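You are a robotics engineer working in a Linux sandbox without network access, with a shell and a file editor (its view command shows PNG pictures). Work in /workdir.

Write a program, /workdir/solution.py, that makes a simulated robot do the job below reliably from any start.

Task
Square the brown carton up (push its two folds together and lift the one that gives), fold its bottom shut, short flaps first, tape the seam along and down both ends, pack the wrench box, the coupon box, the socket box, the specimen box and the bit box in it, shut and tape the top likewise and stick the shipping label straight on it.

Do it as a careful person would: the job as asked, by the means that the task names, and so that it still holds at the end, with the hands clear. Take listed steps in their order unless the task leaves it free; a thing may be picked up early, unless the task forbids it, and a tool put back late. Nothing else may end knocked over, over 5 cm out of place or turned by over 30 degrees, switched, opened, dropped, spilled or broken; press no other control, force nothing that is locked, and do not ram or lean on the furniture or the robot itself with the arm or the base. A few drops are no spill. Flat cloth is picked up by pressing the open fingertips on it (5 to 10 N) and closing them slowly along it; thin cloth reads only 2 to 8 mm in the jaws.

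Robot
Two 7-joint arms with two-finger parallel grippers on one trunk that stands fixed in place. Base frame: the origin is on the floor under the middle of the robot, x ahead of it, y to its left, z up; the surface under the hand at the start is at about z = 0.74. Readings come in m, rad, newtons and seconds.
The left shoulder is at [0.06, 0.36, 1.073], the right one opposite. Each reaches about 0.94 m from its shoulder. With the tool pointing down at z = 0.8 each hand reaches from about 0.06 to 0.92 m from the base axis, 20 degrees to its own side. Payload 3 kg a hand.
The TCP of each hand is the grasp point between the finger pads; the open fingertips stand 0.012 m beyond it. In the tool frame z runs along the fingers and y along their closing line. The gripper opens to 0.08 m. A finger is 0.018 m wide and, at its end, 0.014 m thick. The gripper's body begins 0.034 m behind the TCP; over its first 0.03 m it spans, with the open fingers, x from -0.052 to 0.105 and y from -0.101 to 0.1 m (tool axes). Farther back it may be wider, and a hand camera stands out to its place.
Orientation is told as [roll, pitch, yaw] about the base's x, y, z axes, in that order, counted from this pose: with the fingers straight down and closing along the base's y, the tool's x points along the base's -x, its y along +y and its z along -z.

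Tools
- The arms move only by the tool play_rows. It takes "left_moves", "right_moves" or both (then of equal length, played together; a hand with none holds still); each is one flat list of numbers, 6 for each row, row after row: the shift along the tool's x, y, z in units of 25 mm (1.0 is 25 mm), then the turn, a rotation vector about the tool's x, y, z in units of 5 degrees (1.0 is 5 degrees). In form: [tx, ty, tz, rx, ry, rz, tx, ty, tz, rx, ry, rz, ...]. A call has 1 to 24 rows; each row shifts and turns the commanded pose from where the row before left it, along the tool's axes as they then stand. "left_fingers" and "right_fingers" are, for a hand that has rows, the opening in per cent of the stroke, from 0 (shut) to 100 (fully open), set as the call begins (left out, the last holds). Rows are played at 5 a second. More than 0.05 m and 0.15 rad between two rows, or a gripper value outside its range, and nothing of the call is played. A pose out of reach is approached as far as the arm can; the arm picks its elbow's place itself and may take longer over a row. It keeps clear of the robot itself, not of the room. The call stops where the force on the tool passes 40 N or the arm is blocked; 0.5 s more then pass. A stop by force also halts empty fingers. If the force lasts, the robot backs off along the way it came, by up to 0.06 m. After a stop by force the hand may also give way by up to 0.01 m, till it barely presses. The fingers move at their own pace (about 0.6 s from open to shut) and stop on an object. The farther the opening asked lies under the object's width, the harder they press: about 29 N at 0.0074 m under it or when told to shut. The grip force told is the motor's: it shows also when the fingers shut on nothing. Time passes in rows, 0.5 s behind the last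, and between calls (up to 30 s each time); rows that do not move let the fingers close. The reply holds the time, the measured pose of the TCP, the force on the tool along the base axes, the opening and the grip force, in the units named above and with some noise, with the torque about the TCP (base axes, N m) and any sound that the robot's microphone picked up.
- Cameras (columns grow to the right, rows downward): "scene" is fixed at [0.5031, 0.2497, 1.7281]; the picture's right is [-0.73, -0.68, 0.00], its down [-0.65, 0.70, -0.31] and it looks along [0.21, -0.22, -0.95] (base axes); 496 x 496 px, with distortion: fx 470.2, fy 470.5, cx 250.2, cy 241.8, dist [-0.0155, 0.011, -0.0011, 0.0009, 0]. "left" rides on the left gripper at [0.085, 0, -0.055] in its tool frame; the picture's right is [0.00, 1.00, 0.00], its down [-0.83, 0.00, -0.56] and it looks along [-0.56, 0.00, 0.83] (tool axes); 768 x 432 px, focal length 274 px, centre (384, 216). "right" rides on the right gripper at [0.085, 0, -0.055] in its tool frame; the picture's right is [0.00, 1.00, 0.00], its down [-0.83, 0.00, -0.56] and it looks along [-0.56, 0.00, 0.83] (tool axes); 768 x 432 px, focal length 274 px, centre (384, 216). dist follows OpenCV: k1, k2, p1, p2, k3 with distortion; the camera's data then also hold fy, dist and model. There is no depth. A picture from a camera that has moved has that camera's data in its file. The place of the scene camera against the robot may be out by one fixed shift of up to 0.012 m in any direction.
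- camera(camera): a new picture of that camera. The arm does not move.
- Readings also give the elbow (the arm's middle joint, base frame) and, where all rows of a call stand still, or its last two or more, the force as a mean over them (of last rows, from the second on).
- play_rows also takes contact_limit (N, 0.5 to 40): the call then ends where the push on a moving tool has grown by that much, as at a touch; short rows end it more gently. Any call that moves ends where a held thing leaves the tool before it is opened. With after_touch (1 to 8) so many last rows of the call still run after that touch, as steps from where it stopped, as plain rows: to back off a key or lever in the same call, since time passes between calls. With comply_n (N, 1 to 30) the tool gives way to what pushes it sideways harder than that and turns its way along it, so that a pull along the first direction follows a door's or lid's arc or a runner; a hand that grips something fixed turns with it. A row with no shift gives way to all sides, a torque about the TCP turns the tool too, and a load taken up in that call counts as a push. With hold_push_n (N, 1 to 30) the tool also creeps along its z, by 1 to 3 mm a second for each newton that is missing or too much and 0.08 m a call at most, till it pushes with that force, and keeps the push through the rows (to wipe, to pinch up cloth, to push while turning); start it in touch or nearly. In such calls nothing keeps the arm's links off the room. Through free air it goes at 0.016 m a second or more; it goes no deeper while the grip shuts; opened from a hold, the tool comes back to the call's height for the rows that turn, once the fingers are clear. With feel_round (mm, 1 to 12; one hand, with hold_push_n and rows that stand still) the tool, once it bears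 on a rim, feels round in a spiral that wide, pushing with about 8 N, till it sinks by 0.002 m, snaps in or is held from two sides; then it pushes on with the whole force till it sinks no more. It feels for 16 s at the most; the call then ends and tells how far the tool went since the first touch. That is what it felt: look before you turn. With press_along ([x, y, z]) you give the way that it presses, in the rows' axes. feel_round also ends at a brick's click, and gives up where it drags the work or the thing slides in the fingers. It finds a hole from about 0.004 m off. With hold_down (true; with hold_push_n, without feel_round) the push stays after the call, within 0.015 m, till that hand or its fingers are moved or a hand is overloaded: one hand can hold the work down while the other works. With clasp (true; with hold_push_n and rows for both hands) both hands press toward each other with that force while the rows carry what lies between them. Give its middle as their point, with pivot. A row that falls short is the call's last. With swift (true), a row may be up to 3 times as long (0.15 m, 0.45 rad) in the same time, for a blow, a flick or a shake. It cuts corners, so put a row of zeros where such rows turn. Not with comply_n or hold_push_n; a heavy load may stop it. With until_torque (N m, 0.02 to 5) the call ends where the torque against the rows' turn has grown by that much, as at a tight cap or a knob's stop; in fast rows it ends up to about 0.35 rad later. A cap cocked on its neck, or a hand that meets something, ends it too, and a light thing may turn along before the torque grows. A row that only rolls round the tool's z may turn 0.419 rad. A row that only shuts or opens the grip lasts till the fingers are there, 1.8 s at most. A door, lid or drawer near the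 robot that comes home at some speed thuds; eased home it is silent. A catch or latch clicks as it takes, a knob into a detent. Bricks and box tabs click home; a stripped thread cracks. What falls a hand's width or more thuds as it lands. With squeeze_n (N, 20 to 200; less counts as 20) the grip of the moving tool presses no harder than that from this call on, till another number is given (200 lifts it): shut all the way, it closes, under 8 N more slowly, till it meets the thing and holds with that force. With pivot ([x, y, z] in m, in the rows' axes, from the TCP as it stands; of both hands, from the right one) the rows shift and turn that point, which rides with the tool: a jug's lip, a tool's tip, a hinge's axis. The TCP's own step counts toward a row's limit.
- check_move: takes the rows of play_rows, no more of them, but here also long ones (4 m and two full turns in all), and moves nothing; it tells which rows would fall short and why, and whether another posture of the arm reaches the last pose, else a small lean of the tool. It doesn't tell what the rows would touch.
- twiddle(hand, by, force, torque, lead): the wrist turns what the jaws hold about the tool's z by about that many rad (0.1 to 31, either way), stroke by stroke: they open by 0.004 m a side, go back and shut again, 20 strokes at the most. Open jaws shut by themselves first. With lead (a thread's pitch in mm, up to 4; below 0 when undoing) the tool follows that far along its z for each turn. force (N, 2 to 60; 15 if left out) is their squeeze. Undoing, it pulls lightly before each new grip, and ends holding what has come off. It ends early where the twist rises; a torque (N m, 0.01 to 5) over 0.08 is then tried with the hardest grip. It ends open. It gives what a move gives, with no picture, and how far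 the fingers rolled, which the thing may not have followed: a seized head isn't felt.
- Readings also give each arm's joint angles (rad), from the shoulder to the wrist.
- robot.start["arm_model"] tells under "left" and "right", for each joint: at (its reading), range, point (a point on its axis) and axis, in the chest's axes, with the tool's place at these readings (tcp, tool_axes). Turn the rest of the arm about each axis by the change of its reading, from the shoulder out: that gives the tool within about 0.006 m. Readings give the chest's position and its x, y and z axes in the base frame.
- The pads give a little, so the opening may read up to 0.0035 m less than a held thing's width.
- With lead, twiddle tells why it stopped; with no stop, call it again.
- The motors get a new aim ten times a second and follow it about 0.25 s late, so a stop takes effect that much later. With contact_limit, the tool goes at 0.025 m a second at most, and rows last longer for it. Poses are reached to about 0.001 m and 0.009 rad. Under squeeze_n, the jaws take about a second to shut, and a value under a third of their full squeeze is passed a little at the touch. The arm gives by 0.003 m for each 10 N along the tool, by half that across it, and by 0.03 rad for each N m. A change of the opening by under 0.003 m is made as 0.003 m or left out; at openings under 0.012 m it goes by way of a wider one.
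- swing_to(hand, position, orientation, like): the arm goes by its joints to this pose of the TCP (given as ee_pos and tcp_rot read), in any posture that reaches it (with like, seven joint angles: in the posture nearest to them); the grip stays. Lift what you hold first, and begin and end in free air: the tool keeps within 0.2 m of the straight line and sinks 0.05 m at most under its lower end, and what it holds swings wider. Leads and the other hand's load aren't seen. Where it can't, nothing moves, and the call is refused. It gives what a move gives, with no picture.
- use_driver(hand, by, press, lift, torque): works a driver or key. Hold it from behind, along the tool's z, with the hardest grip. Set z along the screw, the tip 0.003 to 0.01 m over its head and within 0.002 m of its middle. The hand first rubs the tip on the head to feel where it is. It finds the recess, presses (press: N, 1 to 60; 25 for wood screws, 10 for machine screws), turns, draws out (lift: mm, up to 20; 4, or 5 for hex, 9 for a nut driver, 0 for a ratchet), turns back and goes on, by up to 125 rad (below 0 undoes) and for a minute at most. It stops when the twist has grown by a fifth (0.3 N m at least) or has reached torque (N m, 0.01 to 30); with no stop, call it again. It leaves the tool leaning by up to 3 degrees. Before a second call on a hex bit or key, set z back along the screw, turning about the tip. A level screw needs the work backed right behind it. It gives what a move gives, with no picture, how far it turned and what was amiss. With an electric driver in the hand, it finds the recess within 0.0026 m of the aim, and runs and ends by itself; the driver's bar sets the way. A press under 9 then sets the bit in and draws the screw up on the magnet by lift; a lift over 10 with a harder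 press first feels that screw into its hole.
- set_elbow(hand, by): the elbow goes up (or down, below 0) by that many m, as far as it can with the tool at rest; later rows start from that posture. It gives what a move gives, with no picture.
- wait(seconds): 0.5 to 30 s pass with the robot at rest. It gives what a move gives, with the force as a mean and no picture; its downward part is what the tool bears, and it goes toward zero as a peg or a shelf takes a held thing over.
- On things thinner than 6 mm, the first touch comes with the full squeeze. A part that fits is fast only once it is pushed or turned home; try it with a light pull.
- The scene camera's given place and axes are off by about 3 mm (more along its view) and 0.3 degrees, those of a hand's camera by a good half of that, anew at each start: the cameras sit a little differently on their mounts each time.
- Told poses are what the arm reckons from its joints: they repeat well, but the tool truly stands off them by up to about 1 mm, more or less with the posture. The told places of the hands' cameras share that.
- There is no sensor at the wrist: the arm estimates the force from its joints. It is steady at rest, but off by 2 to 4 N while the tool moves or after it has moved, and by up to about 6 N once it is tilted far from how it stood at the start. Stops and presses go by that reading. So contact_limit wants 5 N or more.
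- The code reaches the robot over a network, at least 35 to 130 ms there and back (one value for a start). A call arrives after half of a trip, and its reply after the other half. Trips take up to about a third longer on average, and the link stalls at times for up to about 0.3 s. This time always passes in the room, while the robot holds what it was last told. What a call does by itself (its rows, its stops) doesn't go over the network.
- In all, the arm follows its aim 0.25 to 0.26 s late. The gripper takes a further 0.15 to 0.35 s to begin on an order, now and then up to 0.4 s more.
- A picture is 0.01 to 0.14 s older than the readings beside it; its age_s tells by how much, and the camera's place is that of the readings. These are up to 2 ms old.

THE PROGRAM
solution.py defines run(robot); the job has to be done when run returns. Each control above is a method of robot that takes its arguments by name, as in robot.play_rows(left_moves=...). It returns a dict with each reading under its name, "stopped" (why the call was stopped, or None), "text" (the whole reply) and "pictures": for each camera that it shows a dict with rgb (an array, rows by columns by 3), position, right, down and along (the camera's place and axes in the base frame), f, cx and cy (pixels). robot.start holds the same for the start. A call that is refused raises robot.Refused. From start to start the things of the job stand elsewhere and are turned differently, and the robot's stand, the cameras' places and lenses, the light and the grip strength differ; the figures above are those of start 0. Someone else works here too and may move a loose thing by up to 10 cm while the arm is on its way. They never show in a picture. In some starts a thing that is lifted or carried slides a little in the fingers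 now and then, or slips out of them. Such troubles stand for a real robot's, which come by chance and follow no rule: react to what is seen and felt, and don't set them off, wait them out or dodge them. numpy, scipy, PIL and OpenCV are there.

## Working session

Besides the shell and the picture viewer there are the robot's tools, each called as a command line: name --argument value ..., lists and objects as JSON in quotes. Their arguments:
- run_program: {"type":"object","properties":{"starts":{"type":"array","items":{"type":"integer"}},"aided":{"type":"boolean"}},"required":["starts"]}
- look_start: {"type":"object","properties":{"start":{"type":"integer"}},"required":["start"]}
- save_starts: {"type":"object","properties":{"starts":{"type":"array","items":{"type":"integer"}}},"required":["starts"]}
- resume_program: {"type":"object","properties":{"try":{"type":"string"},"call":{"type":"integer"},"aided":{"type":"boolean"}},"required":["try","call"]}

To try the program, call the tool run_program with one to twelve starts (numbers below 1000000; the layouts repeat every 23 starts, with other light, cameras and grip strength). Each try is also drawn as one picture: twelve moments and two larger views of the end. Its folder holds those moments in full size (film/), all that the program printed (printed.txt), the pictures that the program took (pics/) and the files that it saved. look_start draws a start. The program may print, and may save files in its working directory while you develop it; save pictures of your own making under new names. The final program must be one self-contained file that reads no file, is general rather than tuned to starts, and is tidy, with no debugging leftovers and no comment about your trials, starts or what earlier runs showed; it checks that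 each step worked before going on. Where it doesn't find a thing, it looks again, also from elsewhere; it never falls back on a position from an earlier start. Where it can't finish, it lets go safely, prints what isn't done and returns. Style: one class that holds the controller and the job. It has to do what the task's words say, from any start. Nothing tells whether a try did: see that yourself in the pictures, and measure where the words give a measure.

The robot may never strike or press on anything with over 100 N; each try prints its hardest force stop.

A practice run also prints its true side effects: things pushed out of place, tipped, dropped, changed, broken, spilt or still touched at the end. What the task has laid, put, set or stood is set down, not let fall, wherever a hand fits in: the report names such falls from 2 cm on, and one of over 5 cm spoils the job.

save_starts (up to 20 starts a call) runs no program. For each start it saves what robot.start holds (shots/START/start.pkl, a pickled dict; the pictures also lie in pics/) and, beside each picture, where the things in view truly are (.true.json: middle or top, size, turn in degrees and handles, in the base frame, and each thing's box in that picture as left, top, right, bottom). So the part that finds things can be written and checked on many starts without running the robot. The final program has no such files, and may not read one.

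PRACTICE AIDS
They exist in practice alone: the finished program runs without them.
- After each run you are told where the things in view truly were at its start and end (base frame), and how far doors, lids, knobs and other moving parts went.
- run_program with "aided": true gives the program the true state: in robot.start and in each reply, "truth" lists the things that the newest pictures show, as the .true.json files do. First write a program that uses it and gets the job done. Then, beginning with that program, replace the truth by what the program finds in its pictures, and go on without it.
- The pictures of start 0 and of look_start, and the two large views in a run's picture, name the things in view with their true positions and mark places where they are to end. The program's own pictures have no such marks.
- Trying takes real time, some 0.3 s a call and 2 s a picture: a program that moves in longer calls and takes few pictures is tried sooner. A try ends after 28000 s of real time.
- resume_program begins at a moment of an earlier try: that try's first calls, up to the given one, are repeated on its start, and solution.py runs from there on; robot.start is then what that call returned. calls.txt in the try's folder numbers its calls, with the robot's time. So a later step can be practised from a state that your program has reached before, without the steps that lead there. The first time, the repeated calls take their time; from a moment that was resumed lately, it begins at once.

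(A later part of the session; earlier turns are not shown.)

```bash
cd /workdir; cat > solution.py <<'E'
import os, sys, json, time
import numpy as np
from scipy.spatial.transform import Rotation as Rot
R0=np.diag([-1.,1,-1])
def rpy(r,p,y): return Rot.from_euler('xyz',[r,p,y],degrees=True).as_matrix()@R0
class J:
    def __init__(s,robot):
        s.r=robot; s.last=robot.start
    def pose(s,h):
        return np.array(s.last[h+'_ee_pos']), Rot.from_euler('xyz',s.last[h+'_tcp_rot']).as_matrix()@R0
    def go(s,h,p,R,**k):
        p0,Ra=s.pose(h); p=np.array(p)
        rv=Rot.from_matrix(Ra.T@R).as_rotvec()
        n=int(max(1,np.ceil(np.linalg.norm(p-p0)/0.04),np.ceil(np.linalg.norm(rv)/0.13)))
        rows=[]; Rc=Ra
        for i in range(n):
            rows.append(list(Rc.T@(p-p0)/n/0.025)+list(np.degrees(rv/n)/5))
            Rc=Rc@Rot.from_rotvec(rv/n).as_matrix()
        for i in range(0,n,24):
            s.last=s.r.play_rows(**{h+'_moves':[float(v) for r in rows[i:i+24] for v in r]},**k)
        q,Q=s.pose(h)
        print(h,np.round(q-p,4),np.round(Rot.from_matrix(Q@R.T).as_rotvec(),3),s.last['stopped'],list(s.last.get('pictures',{})),s.last['clock'])
def run(robot):
    print(os.getcwd(), __file__, os.listdir('.'))
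    j=J(robot)
    j.go('left',[0.80,0.1,1.0],rpy(0,-30,0))
    print(j.last['text']); print(j.last.keys())
    r=robot.camera(camera='left'); print(r['text']); print(r.keys())
    j.go('left',[0.55,0.3,1.0],rpy(0,0,0))
    j.go('right',[0.72,-0.42,0.93],rpy(0,30,0))
    robot.camera(camera='right')
    j.go('right',[0.80,-0.40,0.87],rpy(0,30,0))
    robot.camera(camera='right')
    j.go('right',[0.78,-0.28,0.87],rpy(0,0,-70))
    robot.camera(camera='right')
    j.go('right',[0.78,-0.34,0.87],rpy(0,0,0))
    robot.camera(camera='right')
    j.go('right',[0.75,-0.52,0.87],rpy(0,0,60))
    robot.camera(camera='right')
    j.go('right',[0.6,-0.15,1.0],rpy(0,0,0))
    j.go('left',[0.6,0.12,0.95],rpy(0,-50,-90))
    robot.camera(camera='left')
    j.go('right',[0.6,-0.15,1.0],rpy(0,0,90))
    robot.camera(camera='left')
    robot.camera(camera='scene')
E
```

```text
(no output)
```

run_program --starts '[0]' --aided true

```text
start 0: the program ran to its end; ended at 25 s after 19 calls; force stops 0; side effects: none; picture: runs/003_start0/film.png
truly, at the start (base frame, m): brown carton middle [0.681, -0.005, 0.742], turned -91.0 degrees; wrench box middle [0.759, 0.342, 0.751], turned -6.0 degrees; brown carton inside top [0.639, -0.004, 0.818], turned -91.0 degrees; coupon box middle [0.698, 0.168, 0.752], turned -103.0 degrees; socket box middle [0.621, 0.214, 0.756], turned -81.0 degrees; specimen box middle [0.769, 0.22, 0.755], turned -82.0 degrees; bit box middle [0.856, 0.149, 0.754], turned -96.0 degrees; shipping label middle [0.939, -0.351, 0.815], turned -96.0 degrees; brown carton back bottom flap middle [0.593, -0.154, 0.751], turned to 0.0 degrees (shut 90.0, open 0.0); brown carton back wall middle [0.679, -0.155, 0.751], turned to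 178.0 degrees (shut 90.0, open 0.0); brown carton back top flap middle [0.766, -0.156, 0.751], turned to 0.0 degrees (shut 90.0, open 0.0); brown carton front bottom flap middle [0.595, -0.004, 0.742], turned to 0.0 degrees (shut 90.0, open 0.0); brown carton left bottom flap middle [0.599, 0.026, 0.748], turned to 0.0 degrees (shut 90.0, open 0.0); brown carton left wall middle [0.682, 0.025, 0.748], turned to 2.0 degrees (shut 90.0, open 0.0); red tape gun middle [0.739, -0.422, 0.769], turned 26.0 degrees; brown carton front top flap middle [0.768, -0.006, 0.742], turned to 0.0 degrees (shut 90.0, open 0.0)
truly, at the end (base frame, m): wrench box middle [0.759, 0.342, 0.751], turned -6.0 degrees; brown carton inside top [0.639, -0.004, 0.818], turned -91.0 degrees; coupon box middle [0.698, 0.168, 0.752], turned -103.0 degrees; socket box middle [0.621, 0.214, 0.756], turned -81.0 degrees; specimen box middle [0.769, 0.22, 0.755], turned -82.0 degrees; bit box middle [0.856, 0.149, 0.754], turned -96.0 degrees; shipping label middle [0.939, -0.351, 0.815], turned -96.0 degrees; brown carton left bottom flap middle [0.599, 0.026, 0.748], turned to 0.0 degrees (shut 90.0, open 0.0); brown carton left wall middle [0.682, 0.025, 0.748], turned to 2.0 degrees (shut 90.0, open 0.0); brown carton front bottom flap middle [0.595, -0.004, 0.742], turned to 0.0 degrees (shut 90.0, open 0.0); brown carton back bottom flap middle [0.593, -0.154, 0.751], turned to 0.0 degrees (shut 90.0, open 0.0); brown carton back wall middle [0.679, -0.155, 0.751], turned to 178.0 degrees (shut 90.0, open 0.0); brown carton left top flap middle [0.764, 0.024, 0.748], turned to 0.0 degrees (shut 90.0, open 0.0); brown carton front top flap middle [0.768, -0.006, 0.742], turned to 0.0 degrees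 (shut 90.0, open 0.0); brown carton back top flap middle [0.766, -0.156, 0.751], turned to 0.0 degrees (shut 90.0, open 0.0); red tape gun middle [0.739, -0.422, 0.769], turned 26.0 degrees
truly, parts that move: brown carton back bottom flap turns from 90 (shut) to 0 (open) degrees: 0 at the start, 0 to 0 on the way, 0 at the end; brown carton back wall turns from 90 (shut) to 0 (open) degrees: 178 at the start, 178 to 178 on the way, 178 at the end; brown carton back top flap turns from 90 (shut) to 0 (open) degrees: 0 at the start, 0 to 0 on the way, 0 at the end; brown carton front bottom flap turns from 90 (shut) to 0 (open) degrees: 0 at the start, 0 to 0 on the way, 0 at the end; brown carton left bottom flap turns from 90 (shut) to 0 (open) degrees: 0 at the start, 0 to 0 on the way, 0 at the end; brown carton left wall turns from 90 (shut) to 0 (open) degrees: 2 at the start, 2 to 2 on the way, 2 at the end; brown carton front top flap turns from 90 (shut) to 0 (open) degrees: 0 at the start, 0 to 0 on the way, 0 at the end; brown carton left top flap turns from 90 (shut) to 0 (open) degrees: 0 at the start, 0 to 0 on the way, 0 at the end
/workdir/runs/003_start0 solution.py ['.link', 'solution.py', 'printed.txt', 'pics']
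left [0.     0.0002 0.0003] [-0.002  0.008  0.003] None [] 2.1
clock: 2.1
left_ee_pos: [0.8, 0.1002, 1.0003]
left_tcp_rot: [-0.002, -0.516, 0.004]
left_contact_force: [-1.9, -0.2, 1.5]
left_wrist_torque: [0.11, 0.06, 0.13]
left_finger_gap: 0.0801
left_grasp_force: 0.2
left_joint angles: [0.335, 0.6, 0.017, 1.555, -0.365, 0.525, 0.625]
left_elbow: [0.292, 0.278, 1.287]
right_ee_pos: [0.6172, -0.1929, 1.0013]
right_tcp_rot: [0.0, -0.002, -0.002]
right_contact_force: [-0.4, 2.3, 0.7]
right_wrist_torque: [-0.12, -0.29, -0.11]
right_finger_gap: 0.0801
right_grasp_force: 0.0
right_joint angles: [0.222, 0.175, 0.072, 2.033, -0.016, 0.934, 0.304]
right_elbow: [0.1911, -0.324, 1.37]
left joints allow a turn about the tool's z of: [4.538, -2.094]
chest position: [-0.0002, 0.0003, 1.0732]
chest axes: [[1.0, 0.0, 0.0001], [0.0, 1.0, -0.0001], [-0.0001, 0.0001, 1.0]]
dict_keys(['stopped', 'text', 'clock', 'left_ee_pos', 'left_tcp_rot', 'left_contact_force', 'left_wrist_torque', 'left_finger_gap', 'left_grasp_force', 'left_joint angles', 'left_elbow', 'right_ee_pos', 'right_tcp_rot', 'right_contact_force', 'right_wrist_torque', 'right_finger_gap', 'right_grasp_force', 'right_joint angles', 'right_elbow', "left joints allow a turn about the tool's z of", 'chest position', 'chest axes', 'truth', 'pictures'])
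taken
dict_keys(['stopped', 'text', 'taken', 'truth', 'pictures'])
left [ 0.0009  0.0003 -0.0015] [ 0.    -0.012  0.   ] None [] 4.6
right [0.0003 0.0007 0.0008] [-0.002 -0.002  0.003] None [] 6.5
right [-0.0523 -0.0127  0.038 ] [ 0.    -0.002  0.   ] None [] 7.8
right [-0.0002 -0.0006  0.0001] [ 0.002  0.001 -0.003] None [] 10.8
right [0.0004 0.0011 0.    ] [-0.002 -0.002  0.005] None [] 13.4
right [-0.0007  0.0001  0.0003] [0.001 0.003 0.004] None [] 15.8
right [ 0.0016  0.0005 -0.0005] [-0.    -0.005 -0.007] None [] 18.6
left [-0.001  -0.0005  0.0005] [-0.003 -0.001 -0.004] None [] 21.9
right [ 0.0008 -0.0003  0.0013] [0.002 0.    0.   ] None [] 25.1
```

```bash
cd /workdir; ls runs/003_start0 runs/003_start0/pics; cat runs/003_start0/calls.txt | cut -c1-150 | head -30
```

```text
runs/003_start0:
calls.txt
film
film.png
pics
printed.txt
solution.py

runs/003_start0/pics:
000_left.json
000_left.png
000_right.json
000_right.png
000_scene.json
000_scene.png
002_left.json
002_left.png
006_right.json
006_right.png
008_right.json
008_right.png
010_right.json
010_right.png
013_right.json
013_right.png
015_right.json
015_right.png
019_left.json
019_left.png
022_left.json
022_left.png
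023_scene.json
023_scene.png
1 2.1 s play_rows
2 2.2 s camera
3 4.6 s play_rows
4 6.5 s play_rows
5 6.5 s camera
6 7.8 s play_rows
7 7.8 s camera
8 10.8 s play_rows
9 10.8 s camera
10 13.4 s play_rows
11 13.4 s camera
12 15.8 s play_rows
13 15.8 s camera
14 18.6 s play_rows
15 21.9 s play_rows
16 21.9 s camera
17 25.1 s play_rows
18 25.2 s camera
19 25.2 s camera
```

```bash
cd /workdir; cat > tmp/mont.py <<'E'
import sys
from PIL import Image, ImageDraw
def mont(files,out,cols=2,scale=1.0):
    ims=[Image.open(f).convert('RGB') for f in files]
    ims=[i.resize((int(i.width*scale),int(i.height*scale)),Image.LANCZOS) for i in ims]
    w=max(i.width for i in ims);h=max(i.height for i in ims)
    rows=(len(ims)+cols-1)//cols
    W=Image.new('RGB',(w*cols,h*rows))
    for k,i in enumerate(ims):
        ImageDraw.Draw(i).text((3,3),files[k].split('/')[-1],fill=(255,255,0))
        W.paste(i,((k%cols)*w,(k//cols)*h))
    W.save(out)
if __name__=='__main__':
    mont(sys.argv[4:],sys.argv[1],int(sys.argv[2]),float(sys.argv[3]))
E
P=runs/003_start0/pics; python3 tmp/mont.py tmp/m.png 2 1 $P/{002_left,006_right,008_right,010_right,013_right,015_right,019_left,022_left}.png
```

```text
(no output)
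```

View /workdir/tmp/m.png

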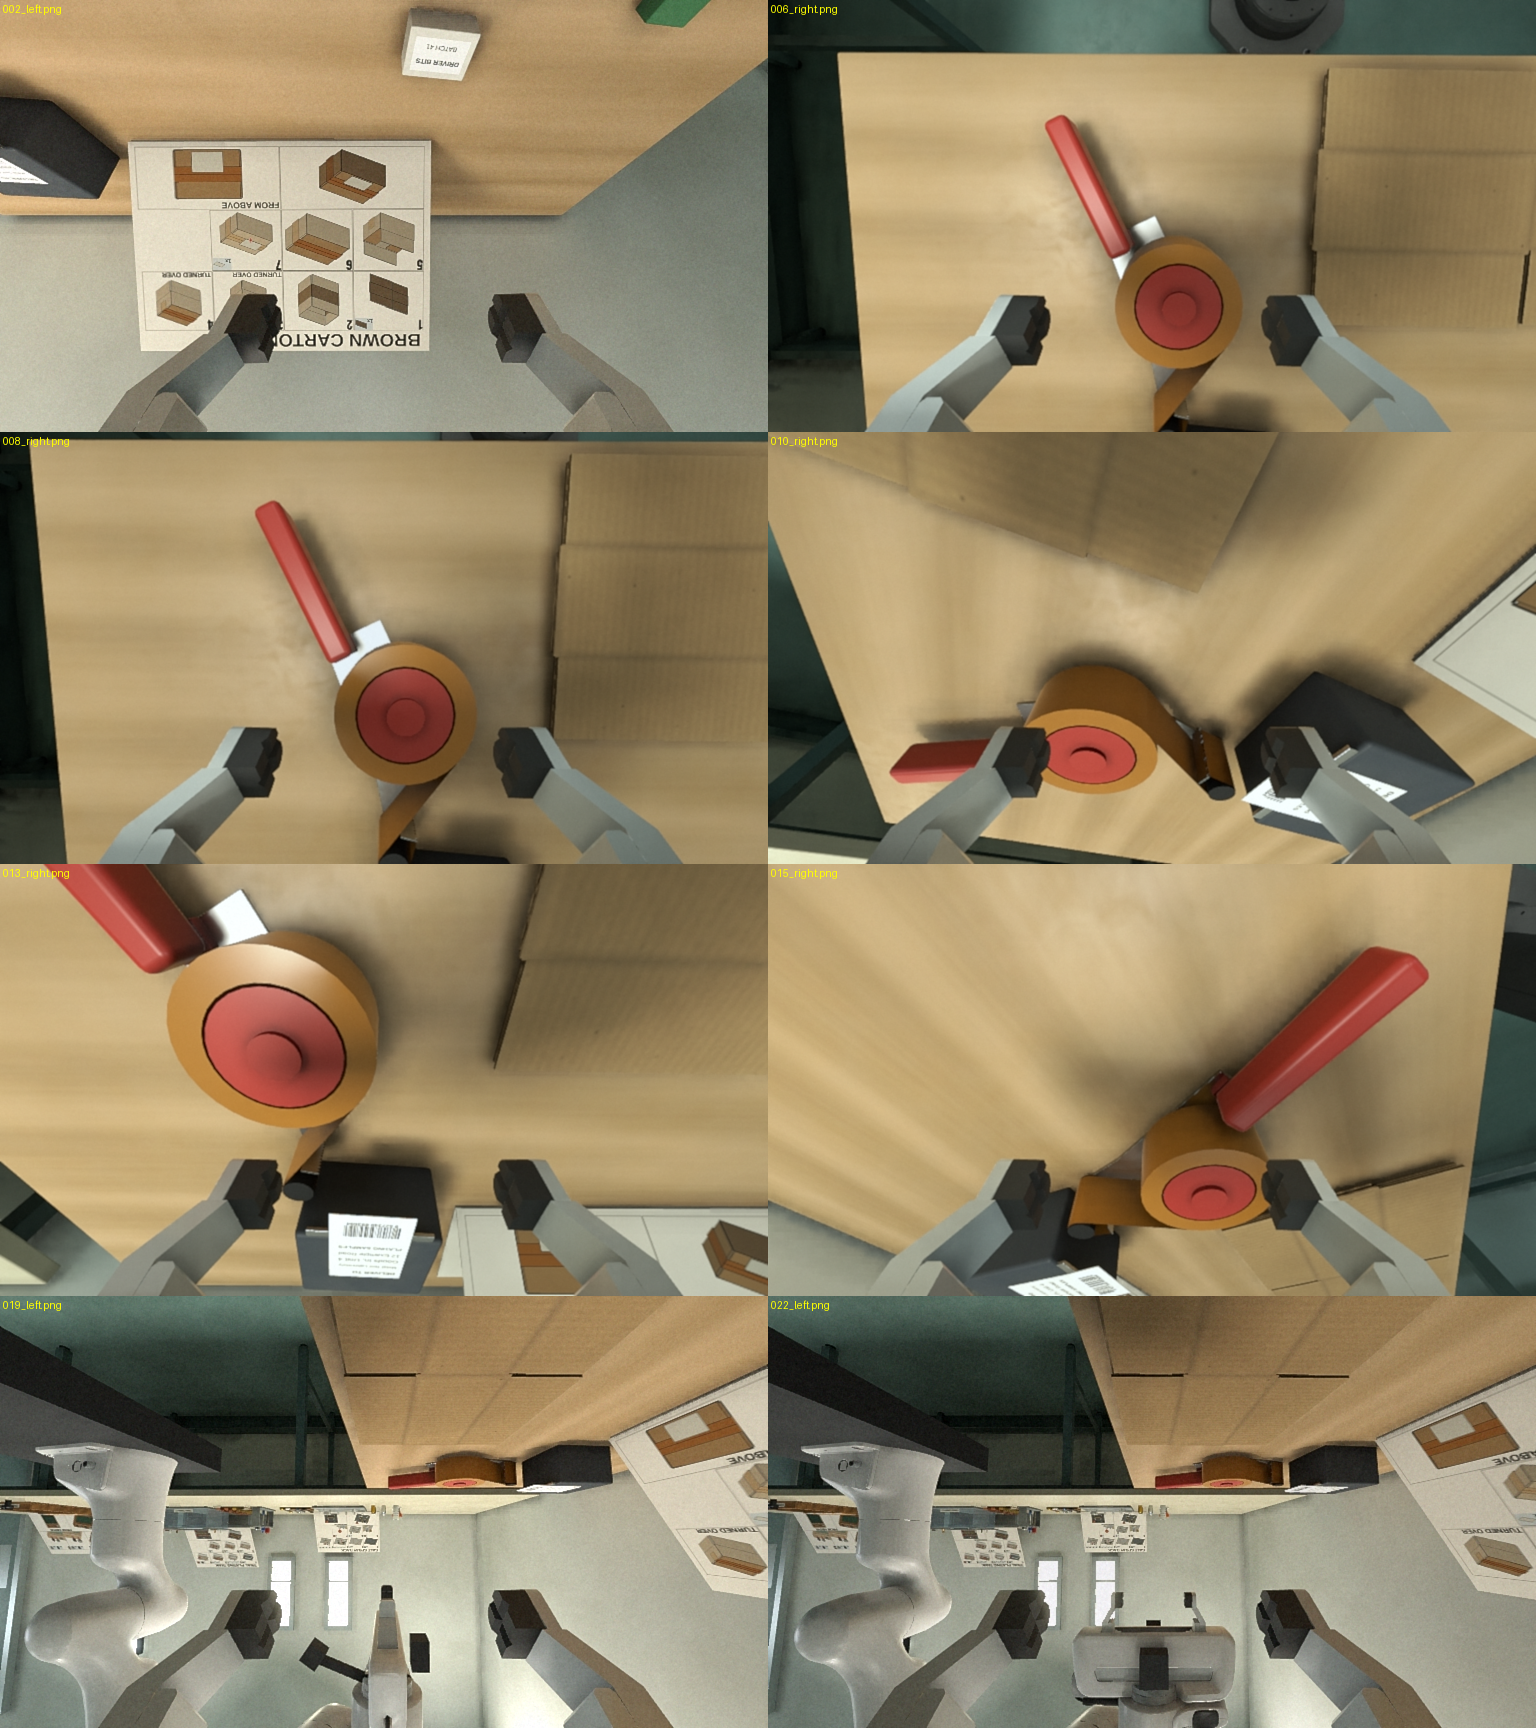

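```bash
cd /workdir; python3 - <<'E'
s=open('solution.py').read()
s=s[:s.index('def run(robot)')]+'''def run(robot):
    j=J(robot)
    j.go('left',[0.85,0.0,1.0],rpy(0,-70,0))
    robot.camera(camera='left')
    j.go('left',[0.97,0.0,0.93],rpy(0,-70,0))
    robot.camera(camera='left')
    j.go('left',[0.97,-0.08,0.88],rpy(0,-70,0))
    robot.camera(camera='left')
    j.go('left',[0.55,0.3,1.0],rpy(0,0,0))
    j.go('right',[0.86,-0.30,0.86],rpy(0,0,-90))
    robot.camera(camera='right')
    j.go('right',[0.80,-0.30,0.80],rpy(0,-30,-50))
    robot.camera(camera='right')
    j.go('right',[0.80,-0.35,0.90],rpy(0,0,0))
    j.go('right',[0.84,-0.42,0.85],rpy(0,0,0))
    robot.camera(camera='right')
    j.go('right',[0.84,-0.42,0.85],rpy(0,0,90))
    robot.camera(camera='right')
    j.go('right',[0.80,-0.48,0.80],rpy(0,-30,70))
    robot.camera(camera='right')
    j.go('right',[0.6,-0.25,1.0],rpy(0,0,0))
    j.go('right',[0.6,-0.10,0.95],rpy(0,0,0))
    j.go('left',[0.6,0.08,1.02],rpy(0,-56,-90))
    robot.camera(camera='left')
    j.go('right',[0.6,-0.10,0.95],rpy(0,0,-90))
    robot.camera(camera='left')
    j.go('right',[0.6,-0.10,0.95],rpy(0,0,-90),right_fingers=0)
    robot.wait(seconds=1)
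    robot.camera(camera='left')
'''
open('solution.py','w').write(s)
E
```

```text
(no output)
```

run_program --starts '[9]'

```text
start 9: the program ran to its end; ended at 37 s after 27 calls; force stops 0; side effects: none; picture: runs/004_start9/film.png
truly, at the start (base frame, m): brown carton middle [0.72, -0.01, 0.742], turned -90.0 degrees; wrench box middle [0.755, 0.295, 0.751], turned 1.0 degrees; brown carton inside top [0.678, -0.01, 0.818], turned -90.0 degrees; coupon box middle [0.71, 0.195, 0.752], turned -92.0 degrees; socket box middle [0.625, 0.195, 0.756], turned -87.0 degrees; specimen box middle [0.79, 0.195, 0.755], turned -86.0 degrees; bit box middle [0.87, 0.195, 0.754], turned -93.0 degrees; shipping label middle [0.893, -0.345, 0.815], turned -90.0 degrees; brown carton back bottom flap middle [0.634, -0.16, 0.751], turned to 0.0 degrees (shut 90.0, open 0.0); brown carton back wall middle [0.72, -0.16, 0.751], turned to 178.0 degrees (shut 90.0, open 0.0); brown carton left bottom flap middle [0.638, 0.02, 0.748], turned to 0.0 degrees (shut 90.0, open 0.0); brown carton front bottom flap middle [0.634, -0.01, 0.742], turned to 0.0 degrees (shut 90.0, open 0.0); brown carton left wall middle [0.72, 0.02, 0.748], turned to 2.0 degrees (shut 90.0, open 0.0); brown carton back top flap middle [0.806, -0.16, 0.751], turned to 0.0 degrees (shut 90.0, open 0.0)
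truly, at the end (base frame, m): wrench box middle [0.755, 0.295, 0.751], turned 1.0 degrees; brown carton inside top [0.678, -0.01, 0.818], turned -90.0 degrees; coupon box middle [0.71, 0.195, 0.752], turned -92.0 degrees; specimen box middle [0.79, 0.195, 0.755], turned -86.0 degrees; bit box middle [0.87, 0.195, 0.754], turned -93.0 degrees; shipping label middle [0.893, -0.345, 0.815], turned -90.0 degrees; brown carton back bottom flap middle [0.634, -0.16, 0.751], turned to 0.0 degrees (shut 90.0, open 0.0); brown carton front bottom flap middle [0.634, -0.01, 0.742], turned to 0.0 degrees (shut 90.0, open 0.0); brown carton left bottom flap middle [0.638, 0.02, 0.748], turned to 0.0 degrees (shut 90.0, open 0.0); brown carton back wall middle [0.72, -0.16, 0.751], turned to 178.0 degrees (shut 90.0, open 0.0); brown carton left wall middle [0.72, 0.02, 0.748], turned to 2.0 degrees (shut 90.0, open 0.0); brown carton back top flap middle [0.806, -0.16, 0.751], turned to 0.0 degrees (shut 90.0, open 0.0); brown carton front top flap middle [0.806, -0.01, 0.742], turned to 0.0 degrees (shut 90.0, open 0.0); brown carton left top flap middle [0.802, 0.02, 0.748], turned to 0.0 degrees (shut 90.0, open 0.0); red tape gun middle [0.723, -0.471, 0.769], turned 6.0 degrees; label feeder middle [0.926, -0.345, 0.777], turned -90.0 degrees
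truly, parts that move: brown carton back bottom flap turns from 90 (shut) to 0 (open) degrees: 0 at the start, 0 to 0 on the way, 0 at the end; brown carton back wall turns from 90 (shut) to 0 (open) degrees: 178 at the start, 178 to 178 on the way, 178 at the end; brown carton left bottom flap turns from 90 (shut) to 0 (open) degrees: 0 at the start, 0 to 0 on the way, 0 at the end; brown carton front bottom flap turns from 90 (shut) to 0 (open) degrees: 0 at the start, 0 to 0 on the way, 0 at the end; brown carton left wall turns from 90 (shut) to 0 (open) degrees: 2 at the start, 2 to 2 on the way, 2 at the end; brown carton back top flap turns from 90 (shut) to 0 (open) degrees: 0 at the start, 0 to 0 on the way, 0 at the end; brown carton left top flap turns from 90 (shut) to 0 (open) degrees: 0 at the start, 0 to 0 on the way, 0 at the end; brown carton front top flap turns from 90 (shut) to 0 (open) degrees: 0 at the start, 0 to 0 on the way, 0 at the end
left [-0.0003  0.0001 -0.0007] [-0.003  0.005  0.006] None [] 3.0
left [-0.0481  0.001   0.0279] [ 0.003 -0.    -0.003] None [] 4.4
left [-0.0481  0.0797  0.0783] [ 0.002 -0.001 -0.005] None [] 5.5
left [-0.0013 -0.0021 -0.0008] [ 0.    -0.002  0.007] None [] 9.1
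right [0.0003 0.0001 0.0009] [0.    0.    0.002] None [] 12.5
right [-0.0004  0.0005 -0.0004] [ 0.001  0.001 -0.   ] None [] 14.7
right [-0.0001 -0.0007 -0.0001] [ 0.002 -0.002  0.007] None [] 17.0
right [-0.0007  0.      0.0008] [-0.004  0.002 -0.004] None [] 18.3
right [ 0.     -0.0001 -0.0007] [ 0.     0.006 -0.004] None [] 21.6
right [0.0035 0.0001 0.0132] [ 0.009  0.009 -0.002] None [] 23.3
right [-0.0065  0.0004 -0.0183] [-0.005 -0.017  0.002] None [] 26.3
right [-0.0004  0.0008 -0.0008] [-0.005  0.    -0.002] None [] 27.7
left [0.0001 0.0001 0.0004] [ 0.    -0.003  0.001] None [] 31.1
right [0.0001 0.0002 0.0002] [ 0.     0.005 -0.   ] None [] 34.4
right [0.0004 0.0003 0.0007] [-0.001 -0.005  0.002] None [] 35.8
```

```bash
cd /workdir; P=runs/004_start9/pics; ls $P/*.png | xargs -n1 basename | tr '\n' ' '; python3 - <<'E'
from PIL import Image, ImageDraw
import glob
fs=sorted(glob.glob('/workdir/runs/004_start9/pics/*.png'))[3:]
fs=[fs[1]]+fs[3:]
W=Image.new('RGB',(1536,432*5))
for k,f in enumerate(fs):
    i=Image.open(f).rotate(180); ImageDraw.Draw(i).text((3,3),f.split('/')[-1],fill=(255,255,0)); W.paste(i,((k%2)*768,(k//2)*432))
W.save('/workdir/tmp/m.png')
E
```

```text
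000_left.png 000_right.png 000_scene.png 002_left.png 004_left.png 007_left.png 011_right.png 013_right.png 017_right.png 019_right.png 021_right.png 027_left.png 029_left.png 033_left.png 
```

View /workdir/tmp/m.png

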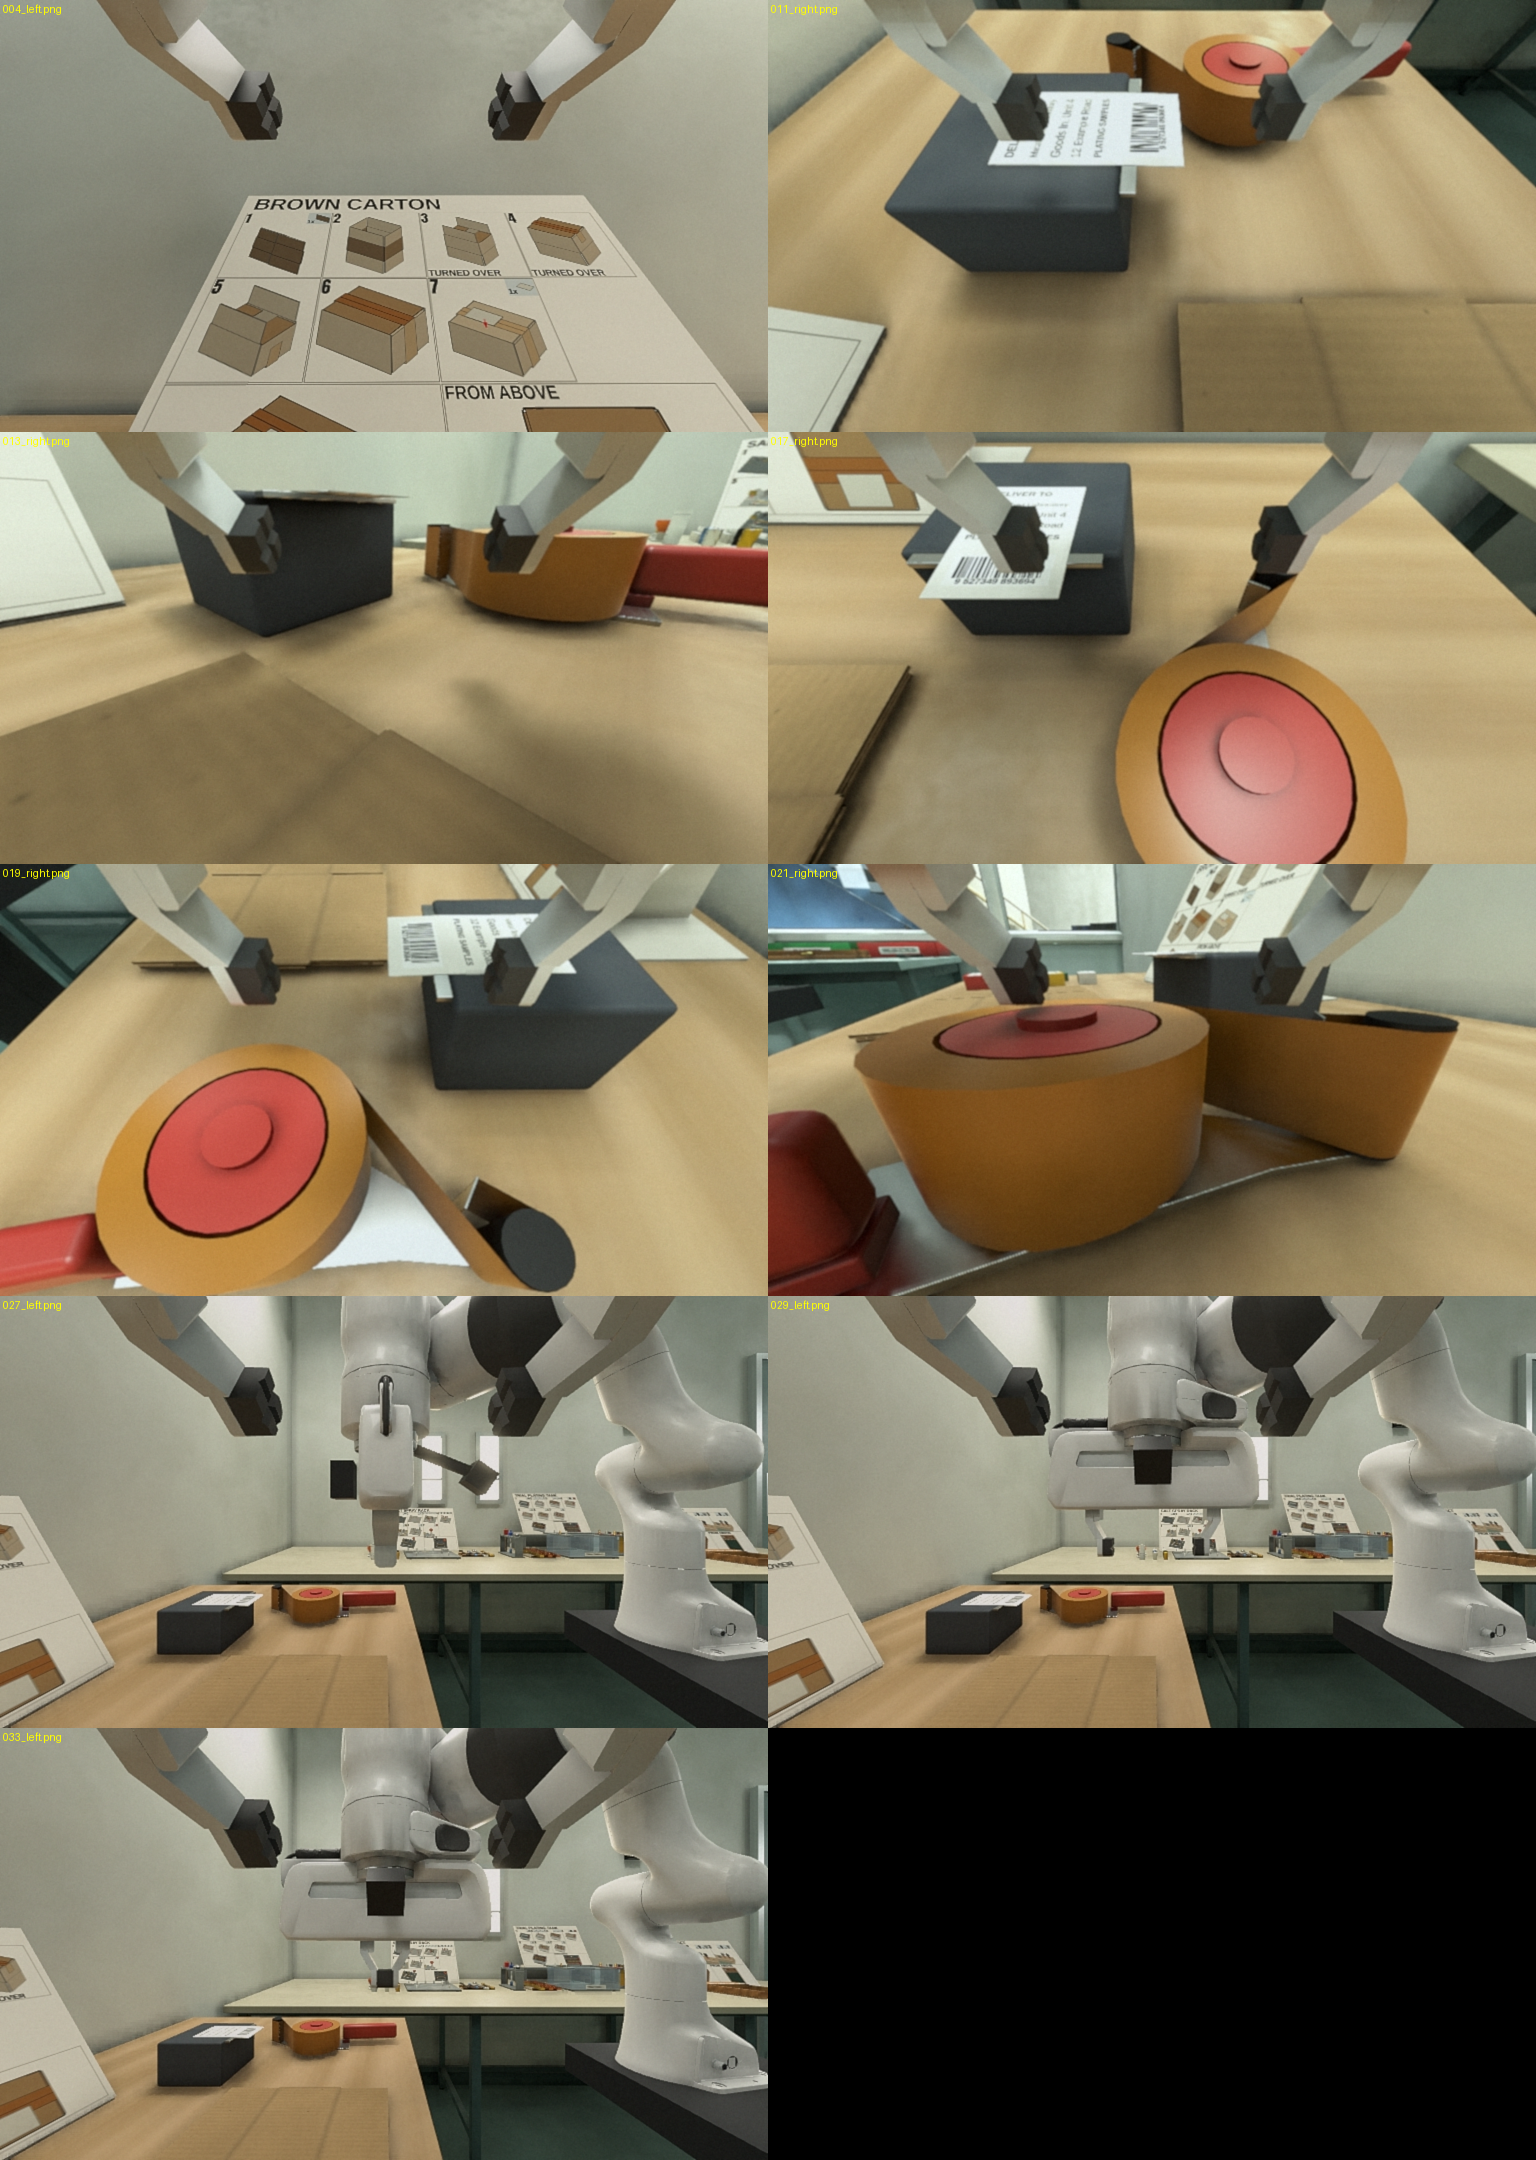

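```bash
cd /workdir; cat > tmp/vis.py <<'E'
import json, numpy as np, cv2
from PIL import Image, ImageDraw
def load(f):
    d=json.load(open(f.replace('.png','.json')))
    d={k:(np.array(v) if isinstance(v,list) else v) for k,v in d.items()}
    d['rgb']=np.array(Image.open(f).convert('RGB')); return d
def proj(c,P):
    Q=np.asarray(P,float)-c['position']; z=Q@c['along']; x=Q@c['right']/z; y=Q@c['down']/z
    if 'dist' in c:
        k1,k2,p1,p2,k3=c['dist']; r=x*x+y*y; g=1+k1*r+k2*r*r+k3*r**3
        x,y=x*g+2*p1*x*y+p2*(r+2*x*x),y*g+p1*(r+2*y*y)+2*p2*x*y
    u=np.stack([c['f']*x+c['cx'],c.get('fy',c['f'])*y+c['cy']],-1)
    return np.where((z>0)[...,None],u,-1e4)
def ray(c,u,v):
    return c['along']+c['right']*(u-c['cx'])/c['f']+c['down']*(v-c['cy'])/c.get('fy',c['f'])
def hit(c,u,v,z):
    d=ray(c,u,v); return c['position']+d*(z-c['position'][2])/d[2]
def tri(obs):
    A=np.zeros((3,3));b=np.zeros(3)
    for c,u,v in obs:
        d=ray(c,u,v);d/=np.linalg.norm(d);M=np.eye(3)-np.outer(d,d);A+=M;b+=M@c['position']
    return np.linalg.solve(A,b)
def ortho(c,o,ex,ey,w,h,res,grid=0.01):
    o,ex,ey=map(np.array,(o,ex,ey))
    I,Jj=np.meshgrid(np.arange(int(w/res)),np.arange(int(h/res)))
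    P=o+I[...,None]*res*ex+Jj[...,None]*res*ey
    u=proj(c,P).astype(np.float32)
    im=cv2.remap(c['rgb'],u[...,0],u[...,1],cv2.INTER_CUBIC)
    if grid:
        for a in np.arange(0,w,grid):
            for b in np.arange(0,h,grid):
                big=round(a/grid)%5==0 and round(b/grid)%5==0
                cv2.circle(im,(int(round(a/res)),int(round(b/res))),2 if big else 1,(255,255,0) if big else (0,255,255),-1)
    return im
E
python3 - <<'E'
import sys; sys.path.insert(0,'/workdir/tmp')
from vis import *
P='/workdir/runs/004_start9/pics/'
ims=[ortho(load(P+f),[0.55,-0.40,0.796],[1,0,0],[0,-1,0],0.36,0.15,0.00033) for f in ('019_right.png','017_right.png','011_right.png')]
a=np.vstack(ims)
Image.fromarray(a).save('/workdir/tmp/m.png')
im=Image.open(P+'004_left.png').rotate(180).crop((160,190,660,432)).resize((1500,726),Image.LANCZOS)
im2=Image.open('/workdir/runs/003_start0/pics/002_left.png').rotate(180).crop((330,200,650,300)).resize((1500,468),Image.LANCZOS)
W=Image.new('RGB',(1500,1194));W.paste(im,(0,0));W.paste(im2,(0,726));W.save('/workdir/tmp/m2.png')
E
```

```text
(no output)
```

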